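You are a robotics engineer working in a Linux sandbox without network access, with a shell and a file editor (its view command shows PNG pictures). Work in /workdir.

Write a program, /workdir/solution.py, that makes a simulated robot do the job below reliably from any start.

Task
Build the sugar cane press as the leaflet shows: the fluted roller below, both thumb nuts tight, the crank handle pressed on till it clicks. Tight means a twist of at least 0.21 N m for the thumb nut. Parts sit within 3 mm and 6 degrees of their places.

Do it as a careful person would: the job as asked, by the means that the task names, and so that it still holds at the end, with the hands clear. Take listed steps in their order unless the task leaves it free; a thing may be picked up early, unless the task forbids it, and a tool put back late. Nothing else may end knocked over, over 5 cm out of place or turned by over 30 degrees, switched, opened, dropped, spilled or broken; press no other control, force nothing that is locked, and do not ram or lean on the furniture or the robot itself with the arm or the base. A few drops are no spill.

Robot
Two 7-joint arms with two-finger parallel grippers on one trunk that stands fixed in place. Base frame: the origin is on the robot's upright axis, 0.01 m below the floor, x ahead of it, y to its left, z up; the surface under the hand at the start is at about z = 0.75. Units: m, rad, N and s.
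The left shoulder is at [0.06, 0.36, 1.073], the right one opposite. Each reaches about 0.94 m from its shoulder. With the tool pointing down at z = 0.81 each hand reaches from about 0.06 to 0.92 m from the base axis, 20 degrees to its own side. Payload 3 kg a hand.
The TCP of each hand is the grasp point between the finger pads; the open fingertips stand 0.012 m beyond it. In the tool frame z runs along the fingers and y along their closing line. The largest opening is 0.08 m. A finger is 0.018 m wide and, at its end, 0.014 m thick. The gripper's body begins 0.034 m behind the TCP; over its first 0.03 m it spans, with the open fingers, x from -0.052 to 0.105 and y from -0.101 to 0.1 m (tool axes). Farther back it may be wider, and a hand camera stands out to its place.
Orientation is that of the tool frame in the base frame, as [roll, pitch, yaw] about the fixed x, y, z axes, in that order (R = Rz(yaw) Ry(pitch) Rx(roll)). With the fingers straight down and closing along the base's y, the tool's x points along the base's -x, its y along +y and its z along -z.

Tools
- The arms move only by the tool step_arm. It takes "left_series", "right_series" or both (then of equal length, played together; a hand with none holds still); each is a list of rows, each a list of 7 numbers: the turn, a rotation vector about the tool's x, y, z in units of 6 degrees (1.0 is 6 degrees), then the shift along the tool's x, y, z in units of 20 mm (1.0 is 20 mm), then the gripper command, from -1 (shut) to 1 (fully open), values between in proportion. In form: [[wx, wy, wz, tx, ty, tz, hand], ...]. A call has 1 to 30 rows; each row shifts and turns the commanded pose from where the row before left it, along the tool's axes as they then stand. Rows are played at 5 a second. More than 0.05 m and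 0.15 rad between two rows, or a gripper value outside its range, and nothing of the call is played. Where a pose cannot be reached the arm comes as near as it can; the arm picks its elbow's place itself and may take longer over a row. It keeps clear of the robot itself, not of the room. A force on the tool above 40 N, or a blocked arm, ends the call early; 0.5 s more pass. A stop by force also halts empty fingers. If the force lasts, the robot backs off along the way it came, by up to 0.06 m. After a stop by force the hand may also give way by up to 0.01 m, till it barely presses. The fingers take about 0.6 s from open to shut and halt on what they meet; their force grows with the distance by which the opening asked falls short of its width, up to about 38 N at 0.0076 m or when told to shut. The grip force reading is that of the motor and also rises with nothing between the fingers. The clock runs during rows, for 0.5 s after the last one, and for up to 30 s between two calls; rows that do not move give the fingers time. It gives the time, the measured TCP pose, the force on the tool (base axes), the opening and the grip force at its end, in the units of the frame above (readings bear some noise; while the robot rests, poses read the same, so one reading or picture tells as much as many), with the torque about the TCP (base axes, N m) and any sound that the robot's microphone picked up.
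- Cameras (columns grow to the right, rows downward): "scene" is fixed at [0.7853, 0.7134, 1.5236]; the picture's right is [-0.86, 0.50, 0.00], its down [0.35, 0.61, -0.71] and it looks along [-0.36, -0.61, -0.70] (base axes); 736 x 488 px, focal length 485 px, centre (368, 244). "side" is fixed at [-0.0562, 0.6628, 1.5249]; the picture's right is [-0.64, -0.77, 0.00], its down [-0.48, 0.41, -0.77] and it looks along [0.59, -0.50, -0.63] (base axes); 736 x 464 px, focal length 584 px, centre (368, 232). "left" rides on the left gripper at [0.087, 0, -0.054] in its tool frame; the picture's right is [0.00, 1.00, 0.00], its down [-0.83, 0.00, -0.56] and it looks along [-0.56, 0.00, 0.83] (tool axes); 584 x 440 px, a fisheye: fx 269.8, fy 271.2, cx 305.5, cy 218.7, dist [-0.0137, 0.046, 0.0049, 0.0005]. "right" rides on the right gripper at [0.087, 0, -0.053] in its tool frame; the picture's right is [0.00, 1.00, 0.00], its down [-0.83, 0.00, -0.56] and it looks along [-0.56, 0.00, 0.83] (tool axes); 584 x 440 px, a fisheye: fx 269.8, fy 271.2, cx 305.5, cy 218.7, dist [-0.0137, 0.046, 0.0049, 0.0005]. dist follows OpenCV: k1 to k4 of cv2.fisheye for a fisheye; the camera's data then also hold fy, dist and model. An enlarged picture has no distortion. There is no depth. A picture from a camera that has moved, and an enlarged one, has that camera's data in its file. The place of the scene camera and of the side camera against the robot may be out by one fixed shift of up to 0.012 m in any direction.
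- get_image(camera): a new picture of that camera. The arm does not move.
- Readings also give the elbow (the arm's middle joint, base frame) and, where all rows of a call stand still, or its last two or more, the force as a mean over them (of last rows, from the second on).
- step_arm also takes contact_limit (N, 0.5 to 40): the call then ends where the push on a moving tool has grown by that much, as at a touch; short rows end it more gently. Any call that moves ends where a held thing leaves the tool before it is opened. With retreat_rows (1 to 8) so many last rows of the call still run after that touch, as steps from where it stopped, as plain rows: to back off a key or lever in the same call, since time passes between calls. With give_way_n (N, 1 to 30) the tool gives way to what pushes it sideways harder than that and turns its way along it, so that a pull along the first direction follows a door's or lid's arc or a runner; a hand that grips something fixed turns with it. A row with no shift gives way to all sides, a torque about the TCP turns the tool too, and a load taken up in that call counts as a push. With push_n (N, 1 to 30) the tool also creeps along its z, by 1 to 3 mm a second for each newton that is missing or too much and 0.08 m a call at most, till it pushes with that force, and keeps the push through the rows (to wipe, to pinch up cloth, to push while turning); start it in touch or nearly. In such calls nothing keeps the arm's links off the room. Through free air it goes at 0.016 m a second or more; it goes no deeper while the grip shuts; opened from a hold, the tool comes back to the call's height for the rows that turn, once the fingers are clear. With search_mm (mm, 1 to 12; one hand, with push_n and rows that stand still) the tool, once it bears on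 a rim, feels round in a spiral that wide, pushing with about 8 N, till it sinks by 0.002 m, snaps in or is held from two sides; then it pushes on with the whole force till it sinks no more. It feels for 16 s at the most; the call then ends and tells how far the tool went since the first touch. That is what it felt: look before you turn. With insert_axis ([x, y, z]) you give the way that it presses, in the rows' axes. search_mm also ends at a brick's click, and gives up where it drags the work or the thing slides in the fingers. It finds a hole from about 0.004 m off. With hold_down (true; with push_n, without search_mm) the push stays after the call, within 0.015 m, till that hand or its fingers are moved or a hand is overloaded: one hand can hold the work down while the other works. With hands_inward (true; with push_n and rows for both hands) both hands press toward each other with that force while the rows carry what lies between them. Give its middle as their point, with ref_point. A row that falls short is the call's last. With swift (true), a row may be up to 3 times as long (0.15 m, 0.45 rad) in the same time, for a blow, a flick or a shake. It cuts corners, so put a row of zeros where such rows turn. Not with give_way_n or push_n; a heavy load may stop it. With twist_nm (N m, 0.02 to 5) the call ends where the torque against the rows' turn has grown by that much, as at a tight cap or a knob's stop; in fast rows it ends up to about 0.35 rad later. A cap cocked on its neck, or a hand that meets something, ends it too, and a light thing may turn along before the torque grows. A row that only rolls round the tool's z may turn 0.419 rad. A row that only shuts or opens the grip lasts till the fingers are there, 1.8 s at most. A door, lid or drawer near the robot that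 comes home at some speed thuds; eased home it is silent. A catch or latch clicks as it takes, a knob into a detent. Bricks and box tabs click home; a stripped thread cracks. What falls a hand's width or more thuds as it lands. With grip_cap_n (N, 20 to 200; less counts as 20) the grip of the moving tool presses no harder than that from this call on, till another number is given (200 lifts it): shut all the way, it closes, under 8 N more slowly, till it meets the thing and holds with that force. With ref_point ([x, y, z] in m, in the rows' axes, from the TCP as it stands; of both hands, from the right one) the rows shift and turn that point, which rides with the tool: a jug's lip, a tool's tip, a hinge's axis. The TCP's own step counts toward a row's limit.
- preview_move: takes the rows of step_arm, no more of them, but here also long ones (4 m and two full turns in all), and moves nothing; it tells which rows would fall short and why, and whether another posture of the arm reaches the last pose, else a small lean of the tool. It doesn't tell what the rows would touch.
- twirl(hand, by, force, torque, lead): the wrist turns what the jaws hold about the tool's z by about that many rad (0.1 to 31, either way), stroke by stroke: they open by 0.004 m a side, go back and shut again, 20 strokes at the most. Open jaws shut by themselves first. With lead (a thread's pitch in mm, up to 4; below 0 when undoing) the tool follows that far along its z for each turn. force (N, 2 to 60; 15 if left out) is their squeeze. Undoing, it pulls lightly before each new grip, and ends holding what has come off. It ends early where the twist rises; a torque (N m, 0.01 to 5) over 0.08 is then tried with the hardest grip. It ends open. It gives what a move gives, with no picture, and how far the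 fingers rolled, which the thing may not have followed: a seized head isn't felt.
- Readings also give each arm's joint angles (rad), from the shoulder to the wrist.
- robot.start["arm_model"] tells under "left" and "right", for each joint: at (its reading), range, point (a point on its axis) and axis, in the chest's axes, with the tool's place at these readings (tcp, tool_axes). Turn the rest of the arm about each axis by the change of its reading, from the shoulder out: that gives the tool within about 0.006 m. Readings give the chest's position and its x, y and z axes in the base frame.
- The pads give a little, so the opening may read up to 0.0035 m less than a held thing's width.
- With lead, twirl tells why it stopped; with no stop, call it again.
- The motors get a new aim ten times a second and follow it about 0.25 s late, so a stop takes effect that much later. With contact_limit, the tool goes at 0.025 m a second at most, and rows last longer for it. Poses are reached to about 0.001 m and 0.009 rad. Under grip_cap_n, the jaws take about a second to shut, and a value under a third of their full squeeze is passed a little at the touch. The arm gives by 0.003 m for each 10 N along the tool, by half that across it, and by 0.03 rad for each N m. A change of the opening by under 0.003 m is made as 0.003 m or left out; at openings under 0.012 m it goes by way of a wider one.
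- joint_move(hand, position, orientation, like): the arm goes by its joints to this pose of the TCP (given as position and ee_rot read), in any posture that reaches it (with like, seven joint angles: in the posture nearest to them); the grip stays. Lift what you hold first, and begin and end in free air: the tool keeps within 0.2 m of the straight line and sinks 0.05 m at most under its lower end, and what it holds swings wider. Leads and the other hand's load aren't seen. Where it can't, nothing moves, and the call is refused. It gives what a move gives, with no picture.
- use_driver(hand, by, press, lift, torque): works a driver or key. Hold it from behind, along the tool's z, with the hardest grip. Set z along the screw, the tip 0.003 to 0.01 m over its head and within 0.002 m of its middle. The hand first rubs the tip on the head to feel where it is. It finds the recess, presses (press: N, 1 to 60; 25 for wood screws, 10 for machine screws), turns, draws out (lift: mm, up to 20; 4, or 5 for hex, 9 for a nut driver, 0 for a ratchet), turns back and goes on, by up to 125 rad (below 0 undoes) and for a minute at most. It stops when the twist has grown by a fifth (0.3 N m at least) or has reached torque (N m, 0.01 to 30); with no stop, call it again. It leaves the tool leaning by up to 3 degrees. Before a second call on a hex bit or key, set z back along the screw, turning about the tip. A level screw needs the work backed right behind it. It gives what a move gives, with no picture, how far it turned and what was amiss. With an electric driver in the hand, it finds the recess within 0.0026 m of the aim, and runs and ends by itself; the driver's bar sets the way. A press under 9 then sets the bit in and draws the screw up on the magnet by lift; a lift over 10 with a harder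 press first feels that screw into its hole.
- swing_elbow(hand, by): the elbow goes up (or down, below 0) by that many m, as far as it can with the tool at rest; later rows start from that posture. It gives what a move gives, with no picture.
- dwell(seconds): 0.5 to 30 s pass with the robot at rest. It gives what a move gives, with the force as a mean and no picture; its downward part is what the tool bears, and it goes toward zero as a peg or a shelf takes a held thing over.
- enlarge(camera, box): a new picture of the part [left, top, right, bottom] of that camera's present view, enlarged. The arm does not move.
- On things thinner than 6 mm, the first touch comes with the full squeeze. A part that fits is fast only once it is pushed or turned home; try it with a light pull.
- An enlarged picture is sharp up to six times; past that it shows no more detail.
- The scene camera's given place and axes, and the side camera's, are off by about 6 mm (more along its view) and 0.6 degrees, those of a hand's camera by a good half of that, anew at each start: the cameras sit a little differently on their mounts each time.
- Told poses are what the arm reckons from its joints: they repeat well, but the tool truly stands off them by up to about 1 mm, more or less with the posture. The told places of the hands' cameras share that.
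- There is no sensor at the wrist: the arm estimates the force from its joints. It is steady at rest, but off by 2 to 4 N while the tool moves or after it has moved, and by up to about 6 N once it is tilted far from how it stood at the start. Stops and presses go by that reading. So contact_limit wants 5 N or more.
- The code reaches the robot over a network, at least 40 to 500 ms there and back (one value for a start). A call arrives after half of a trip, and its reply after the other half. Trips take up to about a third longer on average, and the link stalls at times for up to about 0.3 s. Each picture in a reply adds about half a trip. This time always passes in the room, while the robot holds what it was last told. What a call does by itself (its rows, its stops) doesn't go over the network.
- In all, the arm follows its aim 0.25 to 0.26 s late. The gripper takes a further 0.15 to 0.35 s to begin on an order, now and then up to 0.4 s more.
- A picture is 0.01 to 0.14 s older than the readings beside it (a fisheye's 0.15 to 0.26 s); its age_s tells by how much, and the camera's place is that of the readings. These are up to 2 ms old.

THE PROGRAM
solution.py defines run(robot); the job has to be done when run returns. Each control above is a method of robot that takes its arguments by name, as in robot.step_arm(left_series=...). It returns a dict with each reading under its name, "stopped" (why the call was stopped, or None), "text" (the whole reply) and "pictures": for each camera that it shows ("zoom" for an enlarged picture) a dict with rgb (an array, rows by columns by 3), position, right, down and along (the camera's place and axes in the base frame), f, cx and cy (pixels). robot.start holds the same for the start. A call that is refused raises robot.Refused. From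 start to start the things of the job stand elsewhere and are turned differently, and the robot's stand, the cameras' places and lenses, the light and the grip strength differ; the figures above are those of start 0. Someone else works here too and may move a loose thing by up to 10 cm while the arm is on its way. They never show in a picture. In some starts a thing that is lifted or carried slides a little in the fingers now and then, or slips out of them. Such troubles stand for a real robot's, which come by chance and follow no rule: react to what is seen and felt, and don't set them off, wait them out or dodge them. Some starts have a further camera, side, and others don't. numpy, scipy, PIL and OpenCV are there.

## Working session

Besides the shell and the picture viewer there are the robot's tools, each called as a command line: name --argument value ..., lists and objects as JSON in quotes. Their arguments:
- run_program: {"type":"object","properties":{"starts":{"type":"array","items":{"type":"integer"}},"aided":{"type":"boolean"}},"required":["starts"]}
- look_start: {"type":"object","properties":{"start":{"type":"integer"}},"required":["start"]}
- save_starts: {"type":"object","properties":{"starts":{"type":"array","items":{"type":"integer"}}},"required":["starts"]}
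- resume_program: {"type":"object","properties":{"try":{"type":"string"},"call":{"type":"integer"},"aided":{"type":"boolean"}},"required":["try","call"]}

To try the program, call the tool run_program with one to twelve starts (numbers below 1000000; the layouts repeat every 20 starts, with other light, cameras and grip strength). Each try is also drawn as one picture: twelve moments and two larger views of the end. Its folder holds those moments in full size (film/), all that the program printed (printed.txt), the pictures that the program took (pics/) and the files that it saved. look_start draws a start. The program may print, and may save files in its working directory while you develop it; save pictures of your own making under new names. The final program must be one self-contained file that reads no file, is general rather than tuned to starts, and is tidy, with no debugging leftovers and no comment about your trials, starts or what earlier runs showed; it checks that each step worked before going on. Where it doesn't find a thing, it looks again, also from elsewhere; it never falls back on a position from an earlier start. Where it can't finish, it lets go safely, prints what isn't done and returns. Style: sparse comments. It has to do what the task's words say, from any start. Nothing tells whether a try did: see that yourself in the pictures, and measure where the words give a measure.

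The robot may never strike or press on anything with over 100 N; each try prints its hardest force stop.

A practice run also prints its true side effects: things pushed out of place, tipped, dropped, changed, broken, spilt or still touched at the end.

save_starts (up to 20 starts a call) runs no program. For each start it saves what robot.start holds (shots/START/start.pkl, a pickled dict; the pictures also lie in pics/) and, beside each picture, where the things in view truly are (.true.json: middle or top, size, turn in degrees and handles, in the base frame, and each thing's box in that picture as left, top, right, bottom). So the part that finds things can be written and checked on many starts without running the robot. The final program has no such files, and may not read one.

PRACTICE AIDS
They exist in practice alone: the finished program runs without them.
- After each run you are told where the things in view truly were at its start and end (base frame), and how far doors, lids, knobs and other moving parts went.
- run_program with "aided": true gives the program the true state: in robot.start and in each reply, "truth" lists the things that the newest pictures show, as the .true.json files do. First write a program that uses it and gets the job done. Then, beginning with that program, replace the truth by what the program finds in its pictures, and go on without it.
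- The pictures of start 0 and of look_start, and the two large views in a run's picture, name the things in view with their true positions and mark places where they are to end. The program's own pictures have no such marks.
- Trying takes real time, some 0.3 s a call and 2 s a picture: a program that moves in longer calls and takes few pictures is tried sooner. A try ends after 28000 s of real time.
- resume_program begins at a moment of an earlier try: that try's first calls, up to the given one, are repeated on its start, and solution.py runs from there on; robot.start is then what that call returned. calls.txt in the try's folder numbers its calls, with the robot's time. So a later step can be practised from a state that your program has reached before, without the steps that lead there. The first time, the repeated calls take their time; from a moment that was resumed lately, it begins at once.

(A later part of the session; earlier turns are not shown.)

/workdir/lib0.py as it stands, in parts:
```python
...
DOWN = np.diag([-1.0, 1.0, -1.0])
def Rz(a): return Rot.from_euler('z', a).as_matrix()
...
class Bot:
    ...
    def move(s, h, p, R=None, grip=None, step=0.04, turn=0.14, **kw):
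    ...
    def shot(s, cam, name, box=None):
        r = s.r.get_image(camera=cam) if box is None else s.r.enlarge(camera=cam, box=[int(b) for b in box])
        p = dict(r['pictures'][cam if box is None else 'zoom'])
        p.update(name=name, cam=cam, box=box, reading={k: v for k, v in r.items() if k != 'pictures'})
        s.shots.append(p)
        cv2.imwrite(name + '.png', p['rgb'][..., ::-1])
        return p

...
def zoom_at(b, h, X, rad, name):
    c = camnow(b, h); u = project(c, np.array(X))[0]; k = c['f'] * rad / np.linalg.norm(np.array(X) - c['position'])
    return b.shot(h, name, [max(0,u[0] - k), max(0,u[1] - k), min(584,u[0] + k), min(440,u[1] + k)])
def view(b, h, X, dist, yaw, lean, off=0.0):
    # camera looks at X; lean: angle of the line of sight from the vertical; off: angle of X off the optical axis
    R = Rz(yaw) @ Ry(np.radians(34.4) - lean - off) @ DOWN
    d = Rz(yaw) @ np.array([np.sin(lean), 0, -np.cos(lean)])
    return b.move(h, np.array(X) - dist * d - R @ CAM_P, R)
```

```bash
cd /workdir; cat > tile.py <<'E'
import sys,cv2,numpy as np
def tile(files,out,cols,size=None,rot=False):
    ims=[cv2.imread(f) if isinstance(f,str) else f for f in files]
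    if rot: ims=[i[::-1,::-1] for i in ims]
    if size: ims=[cv2.resize(i,(size,int(size*i.shape[0]/i.shape[1])),interpolation=cv2.INTER_AREA) for i in ims]
    h=max(i.shape[0] for i in ims); w=max(i.shape[1] for i in ims)
    rows=(len(ims)+cols-1)//cols
    M=np.zeros((rows*h,cols*w,3),np.uint8)
    for k,i in enumerate(ims): M[k//cols*h:k//cols*h+i.shape[0],k%cols*w:k%cols*w+i.shape[1]]=i
    cv2.imwrite(out,M)
if __name__=='__main__':
    tile(sys.argv[5:],sys.argv[1],int(sys.argv[2]),int(sys.argv[3]),int(sys.argv[4]))
E
python3 tile.py pics/leaf.png 4 490 1 runs/003_start0/leaf_*.png; python3 tile.py pics/frame.png 3 584 1 runs/003_start0/frame_*.png
```

```text
(no output)
```

View /workdir/pics/leaf.png

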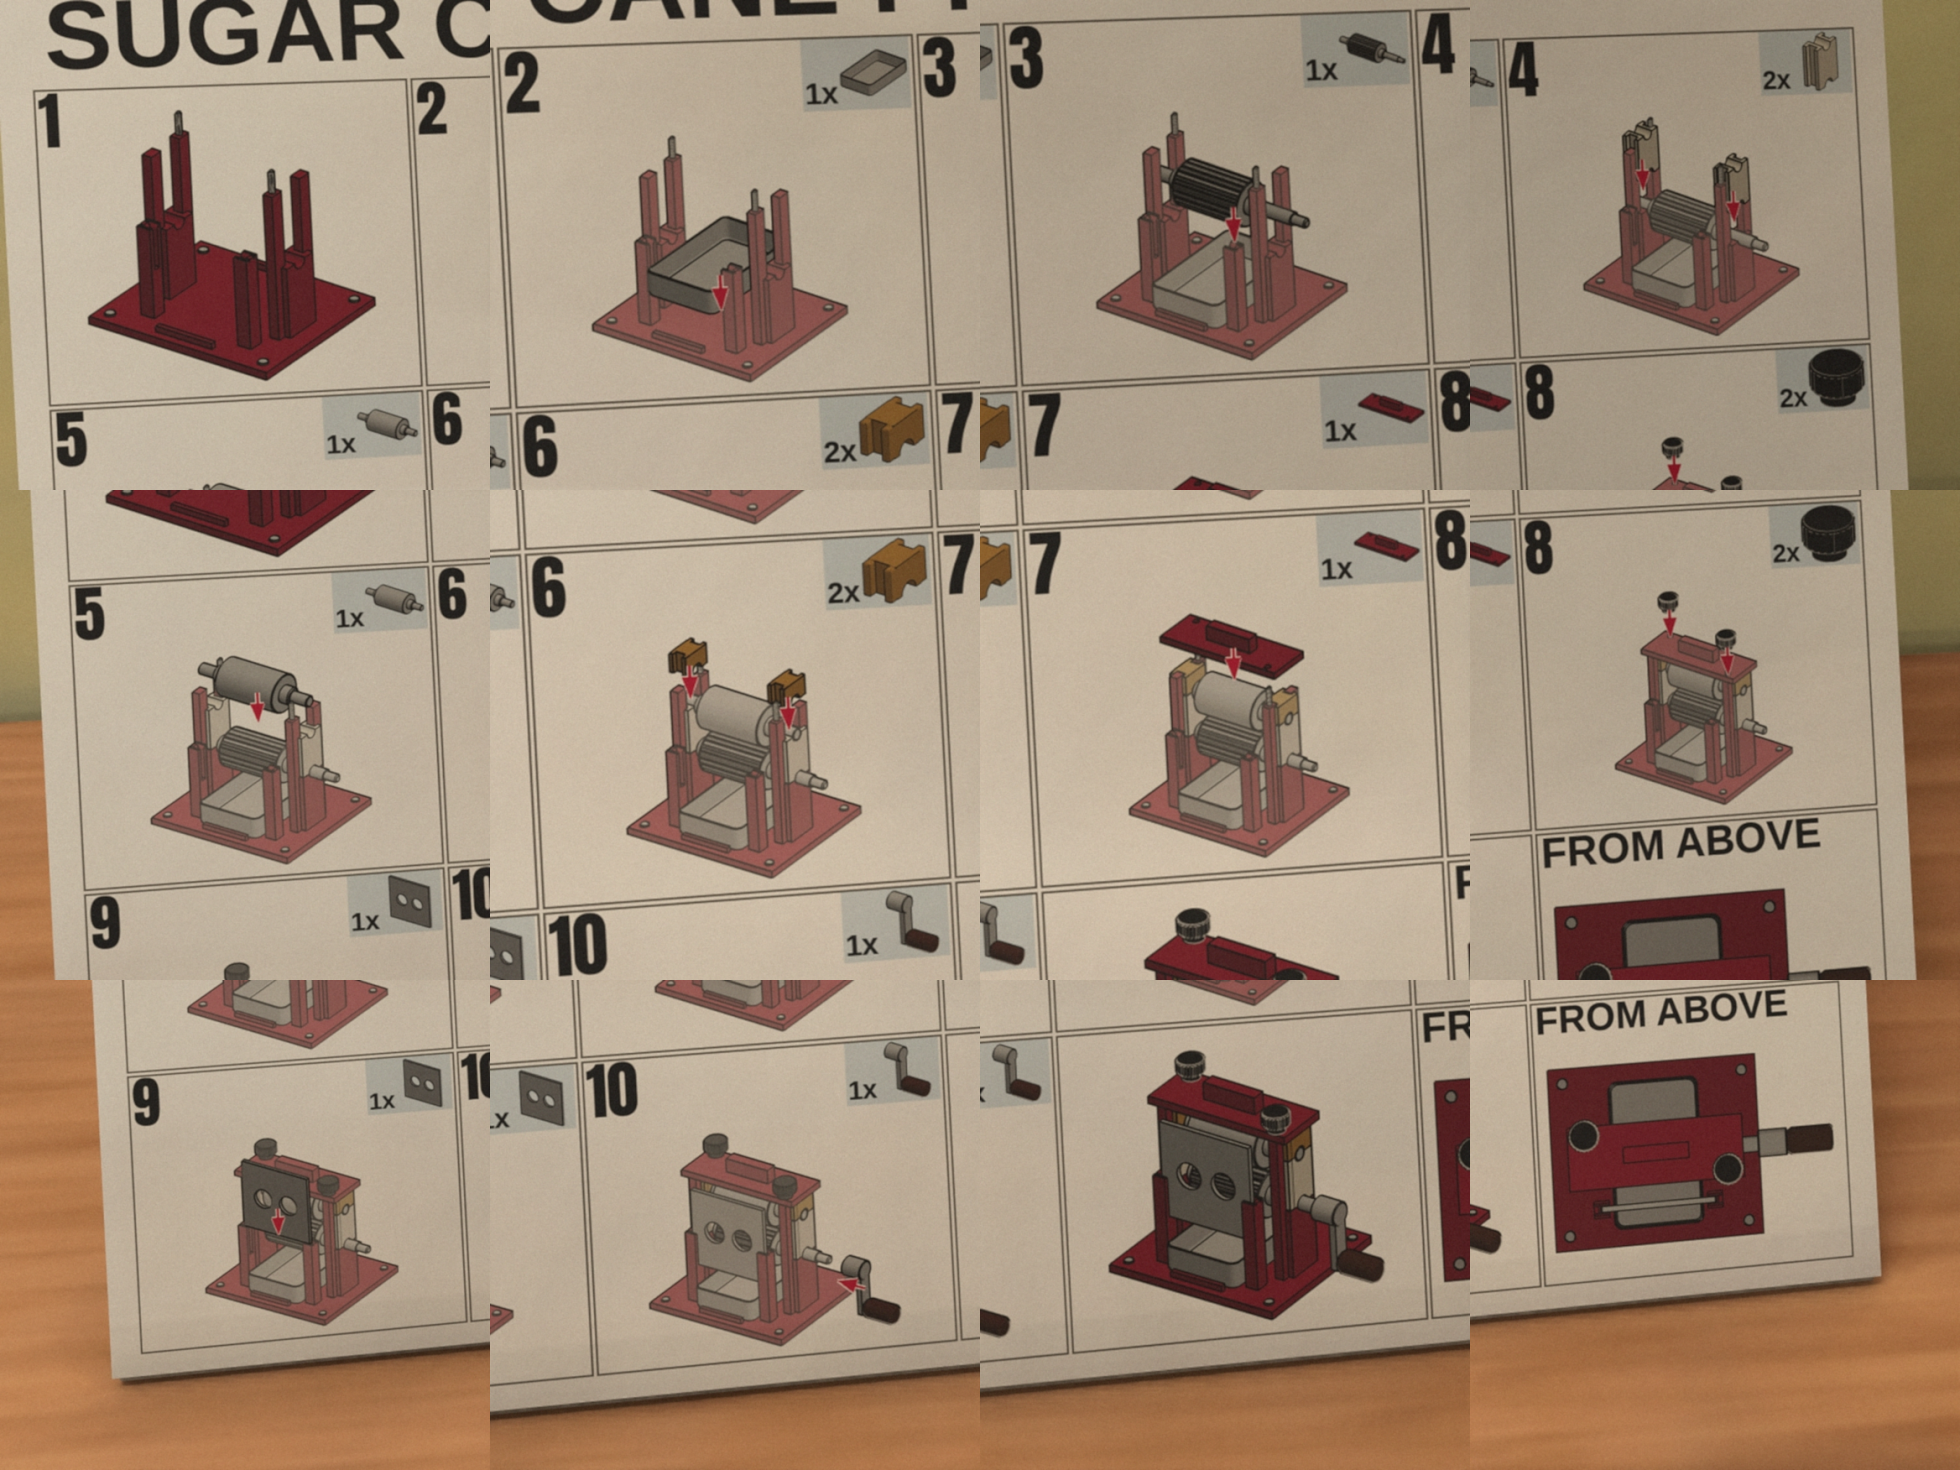

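View /workdir/pics/frame.png

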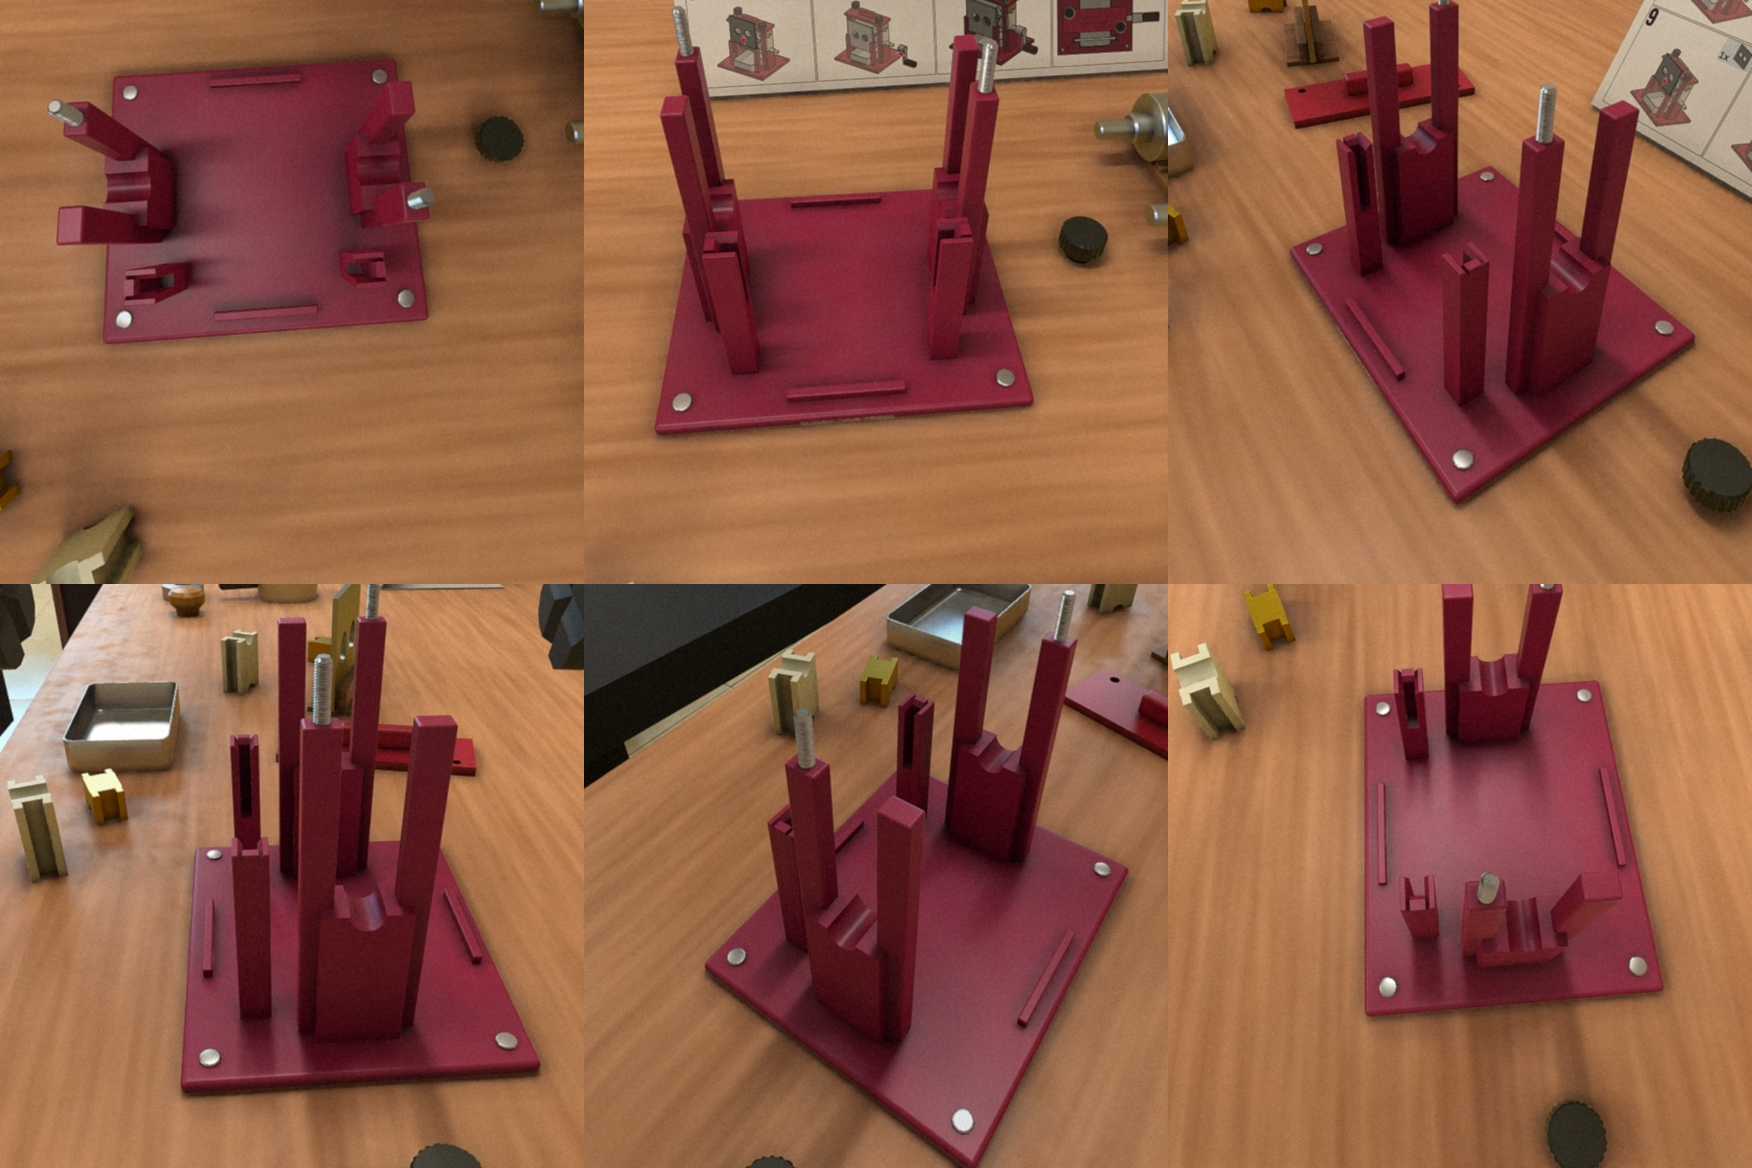

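```bash
cd /workdir; cat lib0.py > solution.py; cat >> solution.py <<'E'
def run(robot):
    b = Bot(robot)
    r = np.radians
    F = np.array([0.515, -0.012, 0.82])
    def tour(h, name, X, rad, views, dist=0.28):
        for i, (yaw, lean, off) in enumerate(views):
            view(b, h, X, dist, r(yaw), r(lean), r(off))
            robot.dwell(seconds=0.5)
            zoom_at(b, h, X, rad, f'{name}_{h[0]}{i}')
    tour('right', 'frame', F, 0.125, [(0, 0, 20), (0, 45, 10), (50, 45, 10), (90, 55, 0), (130, 40, 10), (90, 5, 20), (-40, 30, 10)], 0.33)
    tour('right', 'crank', [0.415, -0.225, 0.762], 0.06, [(25, 0, 20), (25, 45, 10), (115, 50, 10), (-40, 25, 10), (-65, 30, 10)])
    tour('right', 'nut', [0.428, -0.368, 0.76], 0.03, [(0, 0, 20), (0, 62, 0), (90, 62, 0)])
    tour('right', 'roll', [0.597, -0.262, 0.78], 0.115, [(90, 55, 0), (45, 45, 10), (0, 50, 10), (0, 0, 20)], 0.3)
    tour('right', 'shaft', [0.557, -0.35, 0.78], 0.035, [(0, 0, 20), (0, 50, 10), (60, 60, 0), (90, 65, 0)], 0.22)
    b.move('right', np.array([0.45, -0.4, 1.10]), DOWN)
    tour('left', 'frame', F, 0.125, [(0, 0, 20), (0, 45, 10), (-50, 45, 10), (-90, 55, 0), (-90, 5, 20), (40, 30, 10)], 0.33)
    tour('left', 'bridge', [0.559, 0.25, 0.763], 0.095, [(0, 0, 20), (0, 50, 10), (-90, 35, 10)], 0.3)
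    tour('left', 'pan', [0.348, 0.279, 0.764], 0.085, [(0, 0, 20), (0, 30, 10), (-90, 50, 10)])
    tour('left', 'tall', [0.438, 0.405, 0.776], 0.04, [(-23, 0, 20), (-23, 55, 0), (-70, 50, 10), (-113, 50, 10)])
    tour('left', 'short', [0.528, 0.49, 0.761], 0.03, [(-119, 62, 0), (-70, 50, 10), (-29, 40, 10), (-29, 0, 20)])
    tour('left', 'plate', [0.539, 0.38, 0.806], 0.08, [(-15, 0, 20), (-15, 55, 0), (-60, 50, 10), (-105, 50, 10)])
    b.shot('left', 'left_full'); b.shot('right', 'right_full')
    pickle.dump(b.shots, open('shots.pkl', 'wb'))
E
```

```text
(no output)
```

run_program --starts '[0]' --aided true

```text
start 0: the program ran to its end; ended at 171 s after 144 calls; force stops 0; side effects: none; picture: runs/004_start0/film.png
truly, at the start (base frame, m): juice pan middle [0.348, 0.279, 0.764], turned 4.0 degrees; fluted roller middle [0.557, -0.274, 0.781], turned -180.0 degrees; smooth roller middle [0.639, -0.247, 0.781], turned -177.0 degrees; tall block middle [0.331, 0.085, 0.776], turned -156.0 degrees; short block middle [0.356, 0.153, 0.761], turned 25.0 degrees; tall block middle [0.438, 0.405, 0.776], turned 157.0 degrees; short block middle [0.528, 0.49, 0.761], turned 61.0 degrees; top bridge middle [0.559, 0.25, 0.763], turned 171.0 degrees; feed plate middle [0.539, 0.38, 0.806], turned -105.0 degrees; thumb nut middle [0.428, -0.368, 0.76], turned -51.0 degrees; thumb nut middle [0.545, -0.143, 0.76], turned -168.0 degrees; crank handle middle [0.415, -0.225, 0.762], turned 25.0 degrees; cane press leaflet middle [0.826, -0.058, 0.882], turned -84.0 degrees; plate rest middle [0.539, 0.38, 0.762], turned -105.0 degrees; roller rest middle [0.597, -0.252, 0.756], turned -84.0 degrees
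truly, at the end (base frame, m): juice pan middle [0.348, 0.279, 0.764], turned 4.0 degrees; fluted roller middle [0.557, -0.274, 0.781], turned -180.0 degrees; smooth roller middle [0.639, -0.247, 0.781], turned -177.0 degrees; tall block middle [0.331, 0.085, 0.776], turned -156.0 degrees; short block middle [0.356, 0.153, 0.761], turned 25.0 degrees; tall block middle [0.438, 0.405, 0.776], turned 157.0 degrees; short block middle [0.528, 0.49, 0.761], turned 61.0 degrees; top bridge middle [0.559, 0.25, 0.763], turned 171.0 degrees; feed plate middle [0.539, 0.38, 0.806], turned -105.0 degrees; thumb nut middle [0.428, -0.368, 0.76], turned -51.0 degrees; thumb nut middle [0.545, -0.143, 0.76], turned -168.0 degrees; crank handle middle [0.415, -0.225, 0.762], turned 25.0 degrees; plate rest middle [0.539, 0.38, 0.762], turned -105.0 degrees; palm knob middle [0.35, 0.686, 0.767], turned -86.0 degrees; roller rest middle [0.597, -0.252, 0.756], turned -84.0 degrees
018 -0.0032] []
move right [ 0.5125 -0.427   0.8793] err [ 0.0009 -0.0001 -0.0003] [ 0.0054 -0.0032 -0.0003] []
move right [ 0.557  -0.4473  0.8712] err [-0.001   0.0007 -0.0003] [-0.0095 -0.0069 -0.0016] []
move right [ 0.45 -0.4   1.1 ] err [-0.0005  0.0005 -0.0006] [ 0.0066 -0.002   0.0046] []
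move left [ 0.586  -0.012   1.0765] err [-0.0001  0.0014  0.0008] [-0.0004 -0.0003 -0.0006] []
move left [ 0.3819 -0.012   1.0339] err [ 0.0002 -0.0009 -0.0013] [ 0.001   0.0005 -0.0015] []
move left [0.4295 0.0899 1.0339] err [0.0003 0.0001 0.    ] [ 0.003  -0.0015  0.0037] []
move left [0.515  0.1581 0.9898] err [ 0.0002 -0.0001  0.0007] [-0.0017  0.0005 -0.0002] []
move left [ 0.515  -0.0603  1.0818] err [0.0006 0.0003 0.0002] [-0.0004 -0.0001 -0.0071] []
move left [ 0.4589 -0.059   1.061 ] err [-0.0001  0.0006 -0.    ] [-0.0033  0.0067  0.0035] []
move left [0.63   0.25   0.9895] err [ 0.0006 -0.0004  0.0015] [ 0.0012 -0.0033  0.0015] []
move left [0.4308 0.25   0.9452] err [-0.0003  0.001   0.0007] [-0.004  -0.0022  0.0032] []
move left [0.559  0.3267 0.9722] err [-0.0002 -0.0001 -0.0012] [0.0059 0.     0.0018] []
move left [0.419  0.279  0.9705] err [ 0.0001 -0.0006 -0.0001] [ 0.0003 -0.0103 -0.0074] []
move left [0.2998 0.279  0.9617] err [ 0.0017 -0.0004  0.0017] [ 0.0003  0.0107 -0.0016] []
move left [0.348  0.3919 0.9333] err [-0.0465 -0.1134  0.03  ] [-0.4155  0.2826 -1.5237] []
move left [0.5033 0.3773 0.9825] err [ 0.0007 -0.0011  0.0002] [ 0.0068 -0.0023  0.007 ] []
move left [0.3192 0.4554 0.9171] err [ 0.0265 -0.0111  0.0095] [-0.0084  0.0925  0.0073] []
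move left [0.3994 0.5111 0.9453] err [ 0.0003 -0.0002  0.0002] [ 0.0034 -0.0092 -0.0046] []
move left [0.4821 0.5089 0.9453] err [-0.0001  0.0003 -0.0003] [0.0022 0.0018 0.0012] []
move left [0.5985 0.6171 0.8853] err [0.     0.0013 0.0001] [-0.0028  0.0017  0.0015] []
move left [0.4894 0.5961 0.9303] err [-0.0004 -0.0014  0.0002] [-0.0034  0.0038 -0.0037] []
move left [0.4565 0.5297 0.9474] err [-0.0004  0.     -0.0006] [-0.0021  0.0023  0.0053] []
move left [0.5901 0.4556 0.9675] err [0.0008 0.0004 0.0002] [ 0.0021  0.0067 -0.0063] []
move left [0.6075 0.3616 1.0125] err [-0.0009 -0.      0.0015] [ 0.0031 -0.0033  0.0017] []
move left [0.4143 0.4134 0.9471] err [ 0.0014 -0.0003 -0.0003] [ 0.0003 -0.0035 -0.0002] []
move left [0.4825 0.4778 0.9753] err [ 0.0005 -0.0002 -0.    ] [ 0.0022 -0.0002  0.0013] []
move left [0.5682 0.4891 0.9753] err [-0.001   0.0002 -0.0007] [ 0.0016 -0.0002 -0.    ] []
```

save_starts --starts '[20,21,22,40,41,1003,1004,55505]'

```text
shots/20: start.pkl, pics/000_scene.true.json, pics/000_right.true.json, pics/000_left.true.json, pics/000_side.true.json
shots/21: start.pkl, pics/000_scene.true.json, pics/000_right.true.json, pics/000_left.true.json, pics/000_side.true.json
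shots/22: start.pkl, pics/000_scene.true.json, pics/000_right.true.json, pics/000_left.true.json, pics/000_side.true.json
shots/40: start.pkl, pics/000_scene.true.json, pics/000_right.true.json, pics/000_left.true.json, pics/000_side.true.json
shots/41: start.pkl, pics/000_scene.true.json, pics/000_right.true.json, pics/000_left.true.json, pics/000_side.true.json
shots/1003: start.pkl, pics/000_scene.true.json, pics/000_right.true.json, pics/000_left.true.json, pics/000_side.true.json
shots/1004: start.pkl, pics/000_scene.true.json, pics/000_right.true.json, pics/000_left.true.json, pics/000_side.true.json
shots/55505: start.pkl, pics/000_scene.true.json, pics/000_right.true.json, pics/000_left.true.json, pics/000_side.true.json
```

```bash
cd /workdir; R=runs/004_start0; python3 tile.py pics/a.png 4 440 1 $R/crank_*.png $R/nut_*.png $R/roll_*.png $R/shaft_*.png;  python3 tile.py pics/b.png 5 380 1 $R/bridge_*.png $R/pan_*.png $R/tall_*.png $R/short_*.png $R/plate_*.png
cat > tr.py <<'E'
import pickle,json
def truth(s):
    d=pickle.load(open(f'shots/{s}/start.pkl','rb'))
    T={}
    for c in d['pictures']:
        for t in json.load(open(f'shots/{s}/pics/000_{c}.true.json'))['things']:
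            T[(t['name'],tuple(t['centre']))]=t
    return d,[T[k] for k in sorted(T)]
E
python3 -c "
from tr import *
for s in [0,20,40,1,21,41,3,1003,5,55505]:
    d,T=truth(s); print(s,list(d['pictures']),d['left_position'],d['pictures']['scene']['position'],[(t['centre'],t['yaw']) for t in T if t['name'] in('crank handle','juice pan')])
"
```

```text
0 ['scene', 'right', 'left', 'side'] [0.4949, 0.3464, 1.1722] [0.7853 0.7134 1.5236] [([0.415, -0.225, 0.762], 25.0), ([0.348, 0.279, 0.764], 4.0)]
20 ['scene', 'right', 'left', 'side'] [0.4791, 0.2981, 1.1451] [0.7217 0.7617 1.5041] [([0.415, -0.225, 0.762], 25.0), ([0.348, 0.279, 0.764], 4.0)]
40 ['scene', 'right', 'left', 'side'] [0.5436, 0.3183, 1.0917] [0.3107 0.786  1.5573] [([0.415, -0.225, 0.762], 25.0), ([0.348, 0.279, 0.764], 4.0)]
1 ['scene', 'right', 'left', 'side'] [0.5871, 0.1824, 1.1598] [0.1873 0.5577 1.4574] [([0.308, -0.542, 0.743], -23.0), ([0.428, 0.194, 0.745], -123.0)]
21 ['scene', 'right', 'left', 'side'] [0.5591, 0.1442, 1.052] [0.8846 0.4944 1.4112] [([0.308, -0.542, 0.743], -23.0), ([0.428, 0.194, 0.745], -123.0)]
41 ['scene', 'right', 'left', 'side'] [0.5828, 0.2323, 1.1112] [0.1106 0.8955 1.5616] [([0.308, -0.542, 0.743], -23.0), ([0.428, 0.194, 0.745], -123.0)]
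3 ['scene', 'right', 'left', 'side'] [0.4061, 0.061, 1.0751] [0.7559 0.3582 1.6415] [([0.434, -0.615, 0.756], -41.0), ([0.476, 0.138, 0.758], 35.0)]
1003 ['scene', 'right', 'left', 'side'] [0.5107, 0.1057, 1.1016] [0.828  0.7928 1.6736] [([0.434, -0.615, 0.756], -41.0), ([0.476, 0.138, 0.758], 35.0)]
5 ['scene', 'right', 'left', 'side'] [0.5452, 0.319, 1.118] [0.1222 0.7633 1.4833] [([0.319, -0.394, 0.757], 1.0), ([0.477, 0.406, 0.759], -147.0)]
55505 ['scene', 'right', 'left', 'side'] [0.4869, 0.4083, 1.1613] [-0.04    1.0113  1.6772] [([0.319, -0.394, 0.757], 1.0), ([0.477, 0.406, 0.759], -147.0)]
```

View /workdir/pics/a.png

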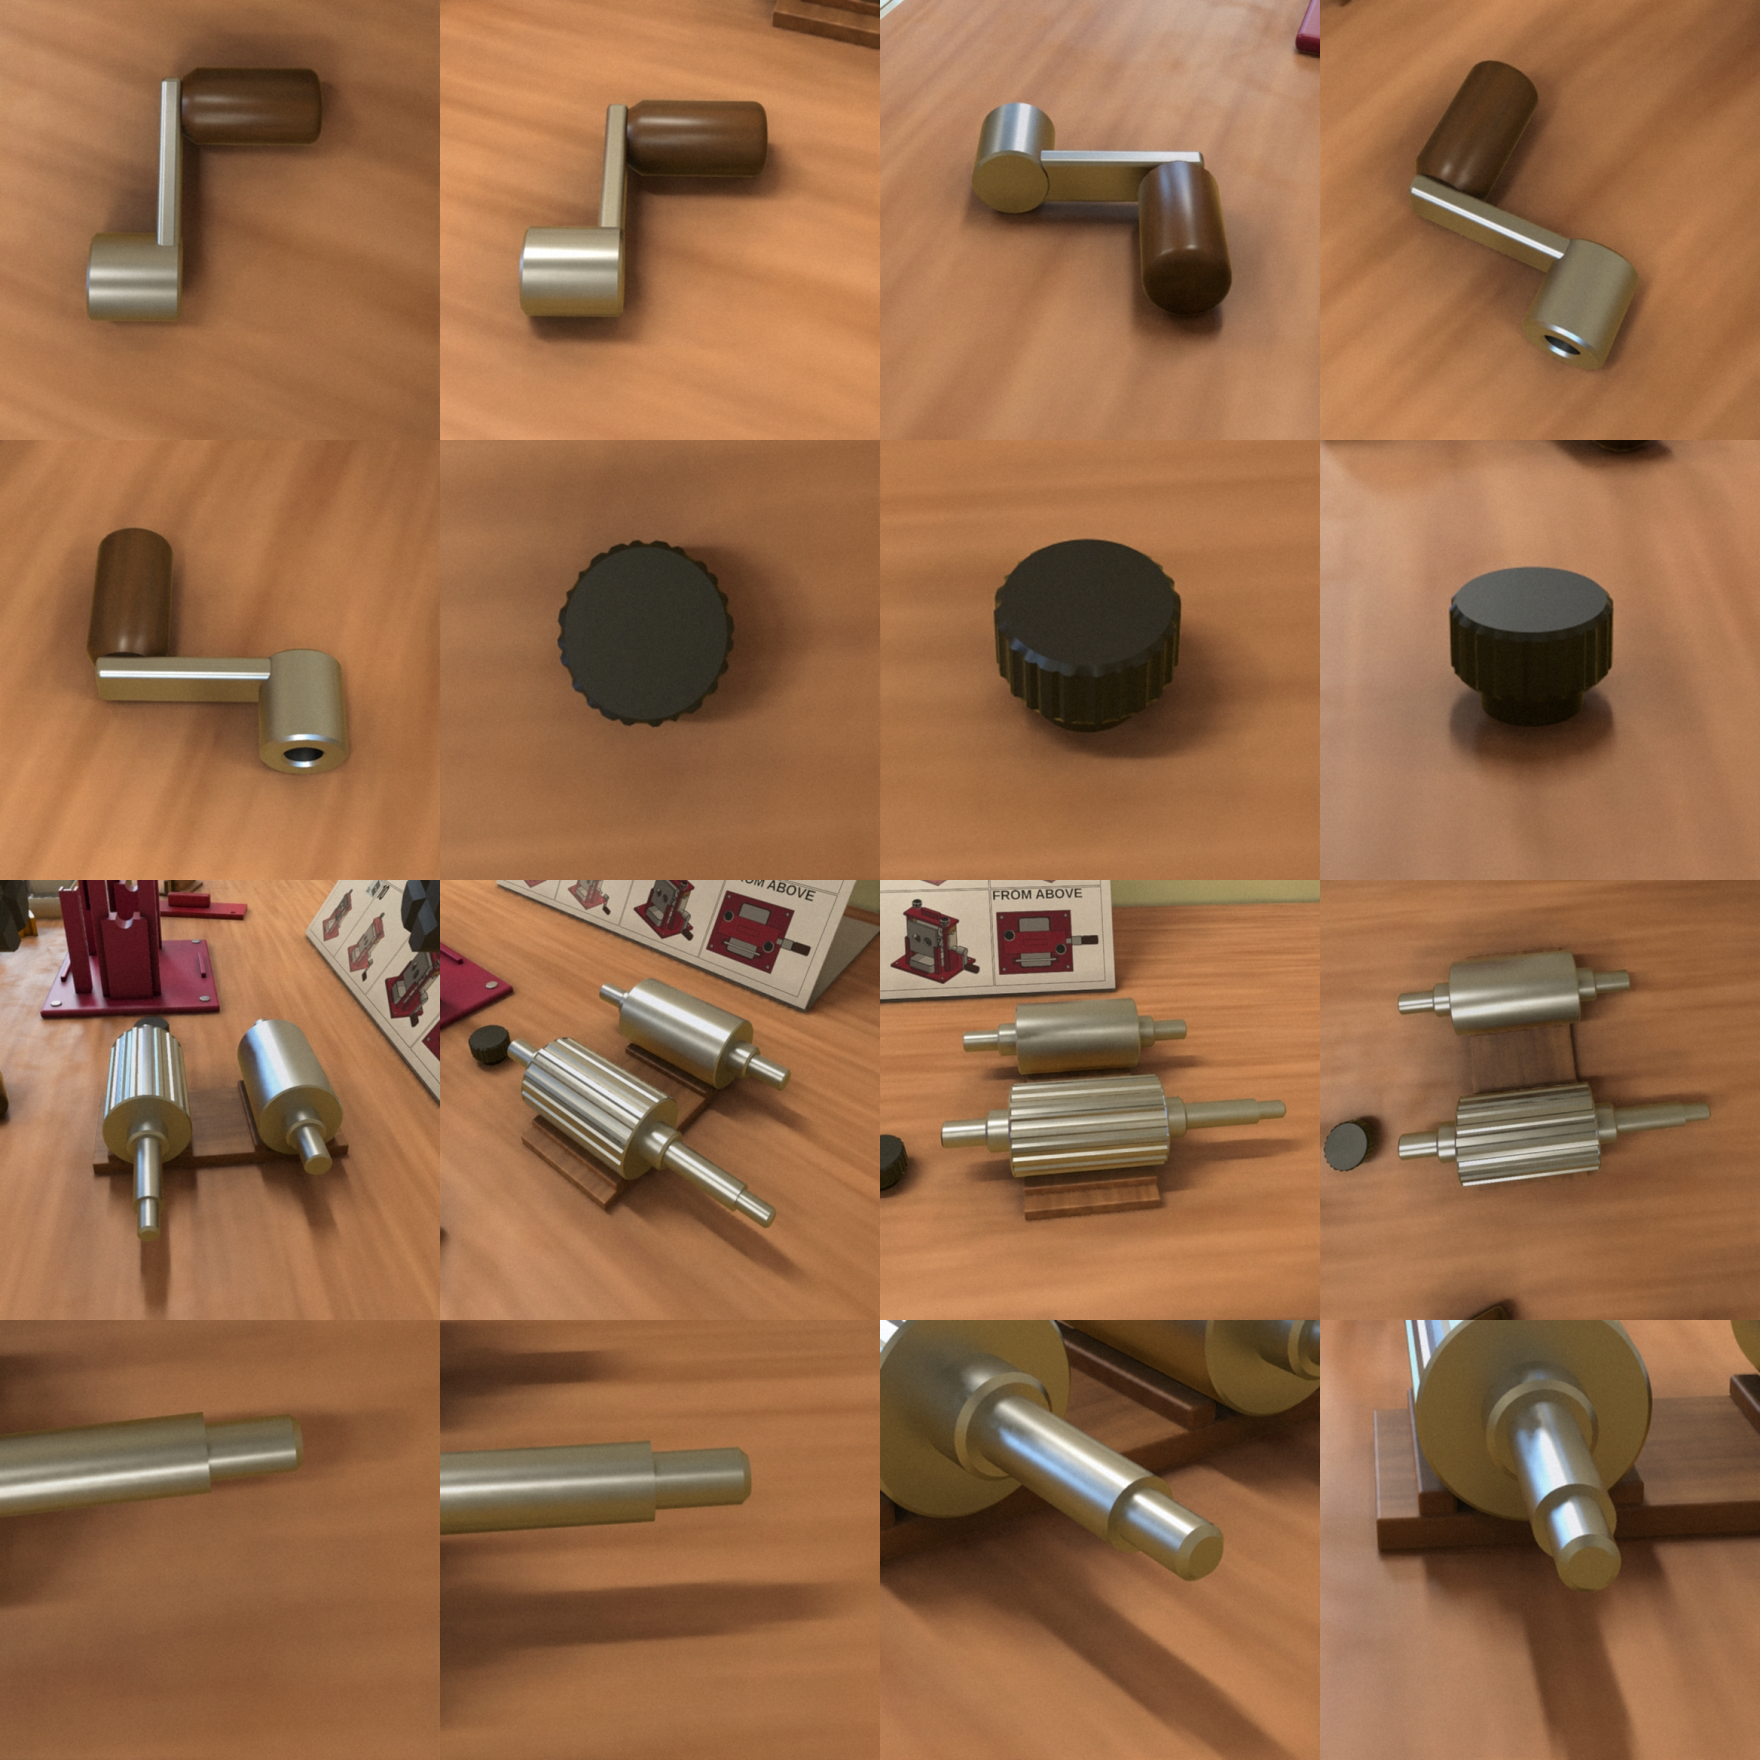

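View /workdir/pics/b.png

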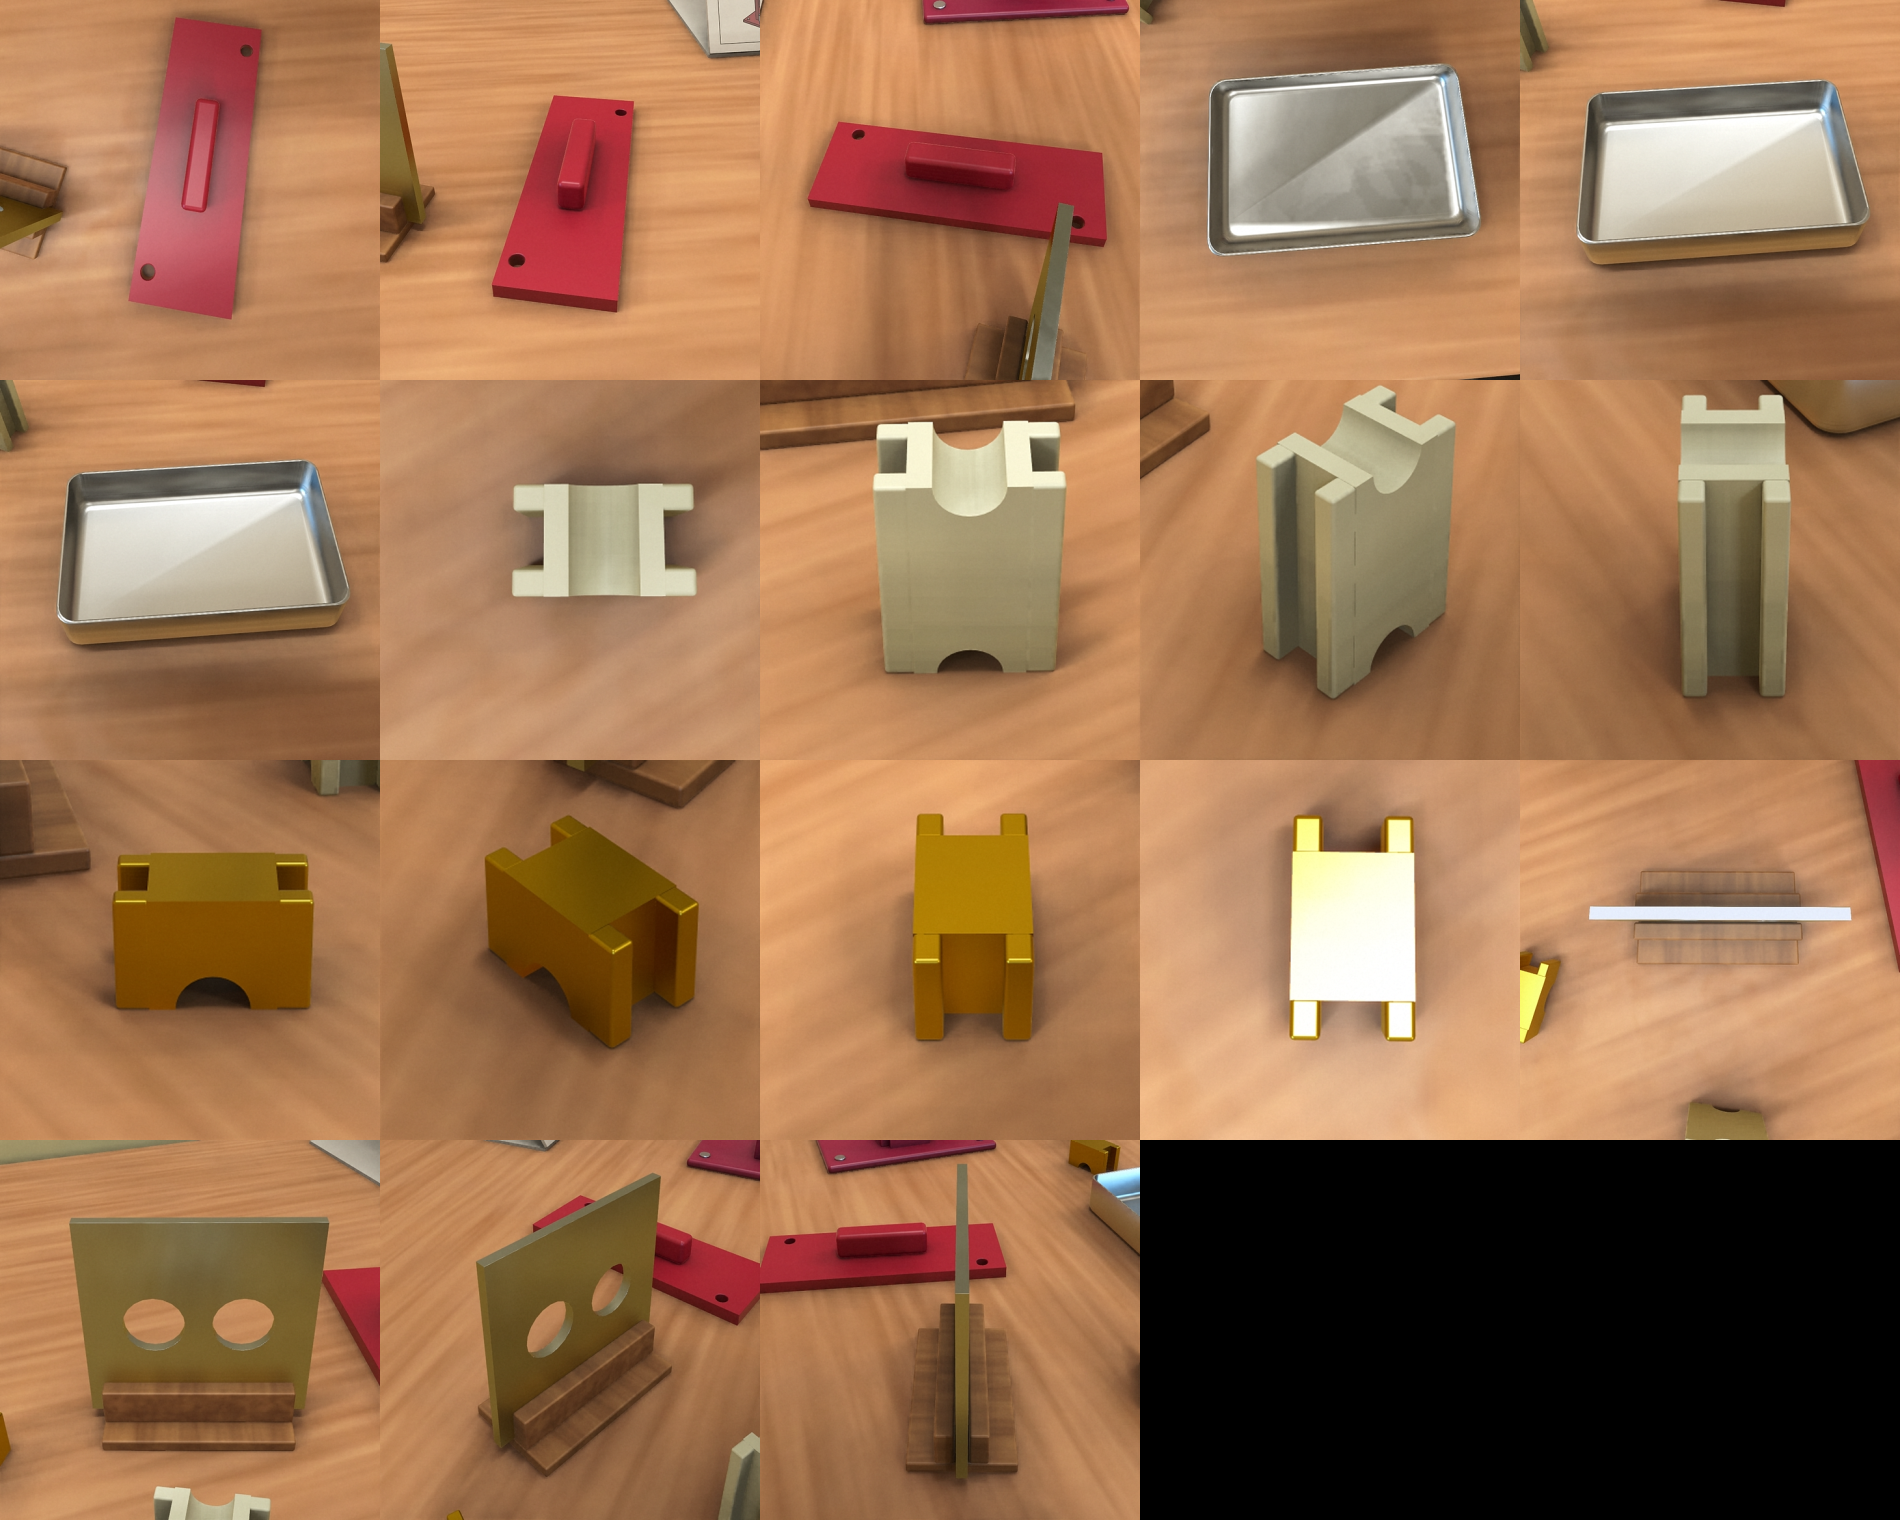

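```bash
cd /workdir; cat > tri.py <<'E'
import pickle,numpy as np
from lib0 import *
np.set_printoptions(precision=1,suppress=True,linewidth=150)
S={p['name']:p for p in pickle.load(open('runs/003_start0/shots.pkl','rb'))}
def tri(pts):
    A=np.zeros((3,3));b=np.zeros(3)
    for X,Y in pts:
        p=S[f'frame_{X//584+3*(Y//584)}'];u=583-X%584;v=583-Y%584
        d=p['along']+p['right']*(u-p['cx'])/p['f']+p['down']*(v-p['cy'])/p['f'];d/=np.linalg.norm(d)
        M=np.eye(3)-np.outer(d,d);A+=M;b+=M@p['position']
    return np.linalg.solve(A,b)
P=dict(FL=[(130,93),(1486,177),(1102,869),(1584,695)],FR=[(380,77),(1664,327),(506,1041),(962,1120),(1637,966)],
NL=[(124,319),(682,402),(1314,249),(214,854),(1383,709)],NR=[(406,298),(1005,378),(1463,459),(209,1057),(736,957),(1387,986)],
studR=[(425,197),(989,43),(1548,89),(323,657),(803,712),(1487,884)],studL=[(55,106),(678,8),(1069,593)],
postRF=[(400,98),(1620,106),(434,722),(901,812),(1602,885)],postLN=[(70,225),(674,104),(1378,20),(292,621),(980,612)],
slotR=[(954,231),(1466,256),(251,845),(1418,890)],slotL=[(721,243),(1353,141),(245,737),(916,701),(1409,674)],
cNR=[(1032,398),(1457,492),(182,1083),(706,964),(1367,1012)],cFR=[(1693,335),(539,1064),(1662,987)],
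seatRN=[(1545,297),(319,920),(808,918),(1478,955)],seatRF=[(1610,268),(415,914),(877,958),(1567,950)],
ridgeNR=[(317,310),(904,385),(1401,374),(208,970),(1383,880)],ridgeNL=[(215,317),(789,393),(1349,299),(1381,785)],ridgeFR=[(478,957),(1023,1020),(1622,861)])
Q={k:tri(v) for k,v in P.items()}
c=np.mean([Q[k] for k in('FL','FR','NL','NR')],0);y=Q['FL']+Q['NL']-Q['FR']-Q['NR'];yaw=np.arctan2(-y[0],y[1]);c[2]=0.75
print(c*1000,np.degrees(yaw))
for k in Q: print(k,Rz(yaw).T@(Q[k]-c)*1000)
E
python3 tri.py
```

```text
[512.7   7.4 750. ] 4.2249089056389115
FL [66.3 82.1  5.4]
FR [ 66.2 -81.5   7.3]
NL [-66.3  81.1   7.3]
NR [-66.2 -81.6   7.9]
studR [-19.9 -64.2 177. ]
studL [ 20.5  63.4 177.3]
postRF [ 19.8 -64.2 154.2]
postLN [-19.7  63.6 154.5]
slotR [-45.5 -51.2  98.5]
slotL [-45.9  50.8  98.9]
cNR [-77.4 -93.1   7. ]
cFR [ 76.7 -92.7   5.5]
seatRN [-20.  -75.7  77.1]
seatRF [ 16.8 -77.   78.6]
ridgeNR [-67.8 -28.8  11.3]
ridgeNL [-68.   28.   13.4]
ridgeFR [ 67.9 -28.4   8.5]
```

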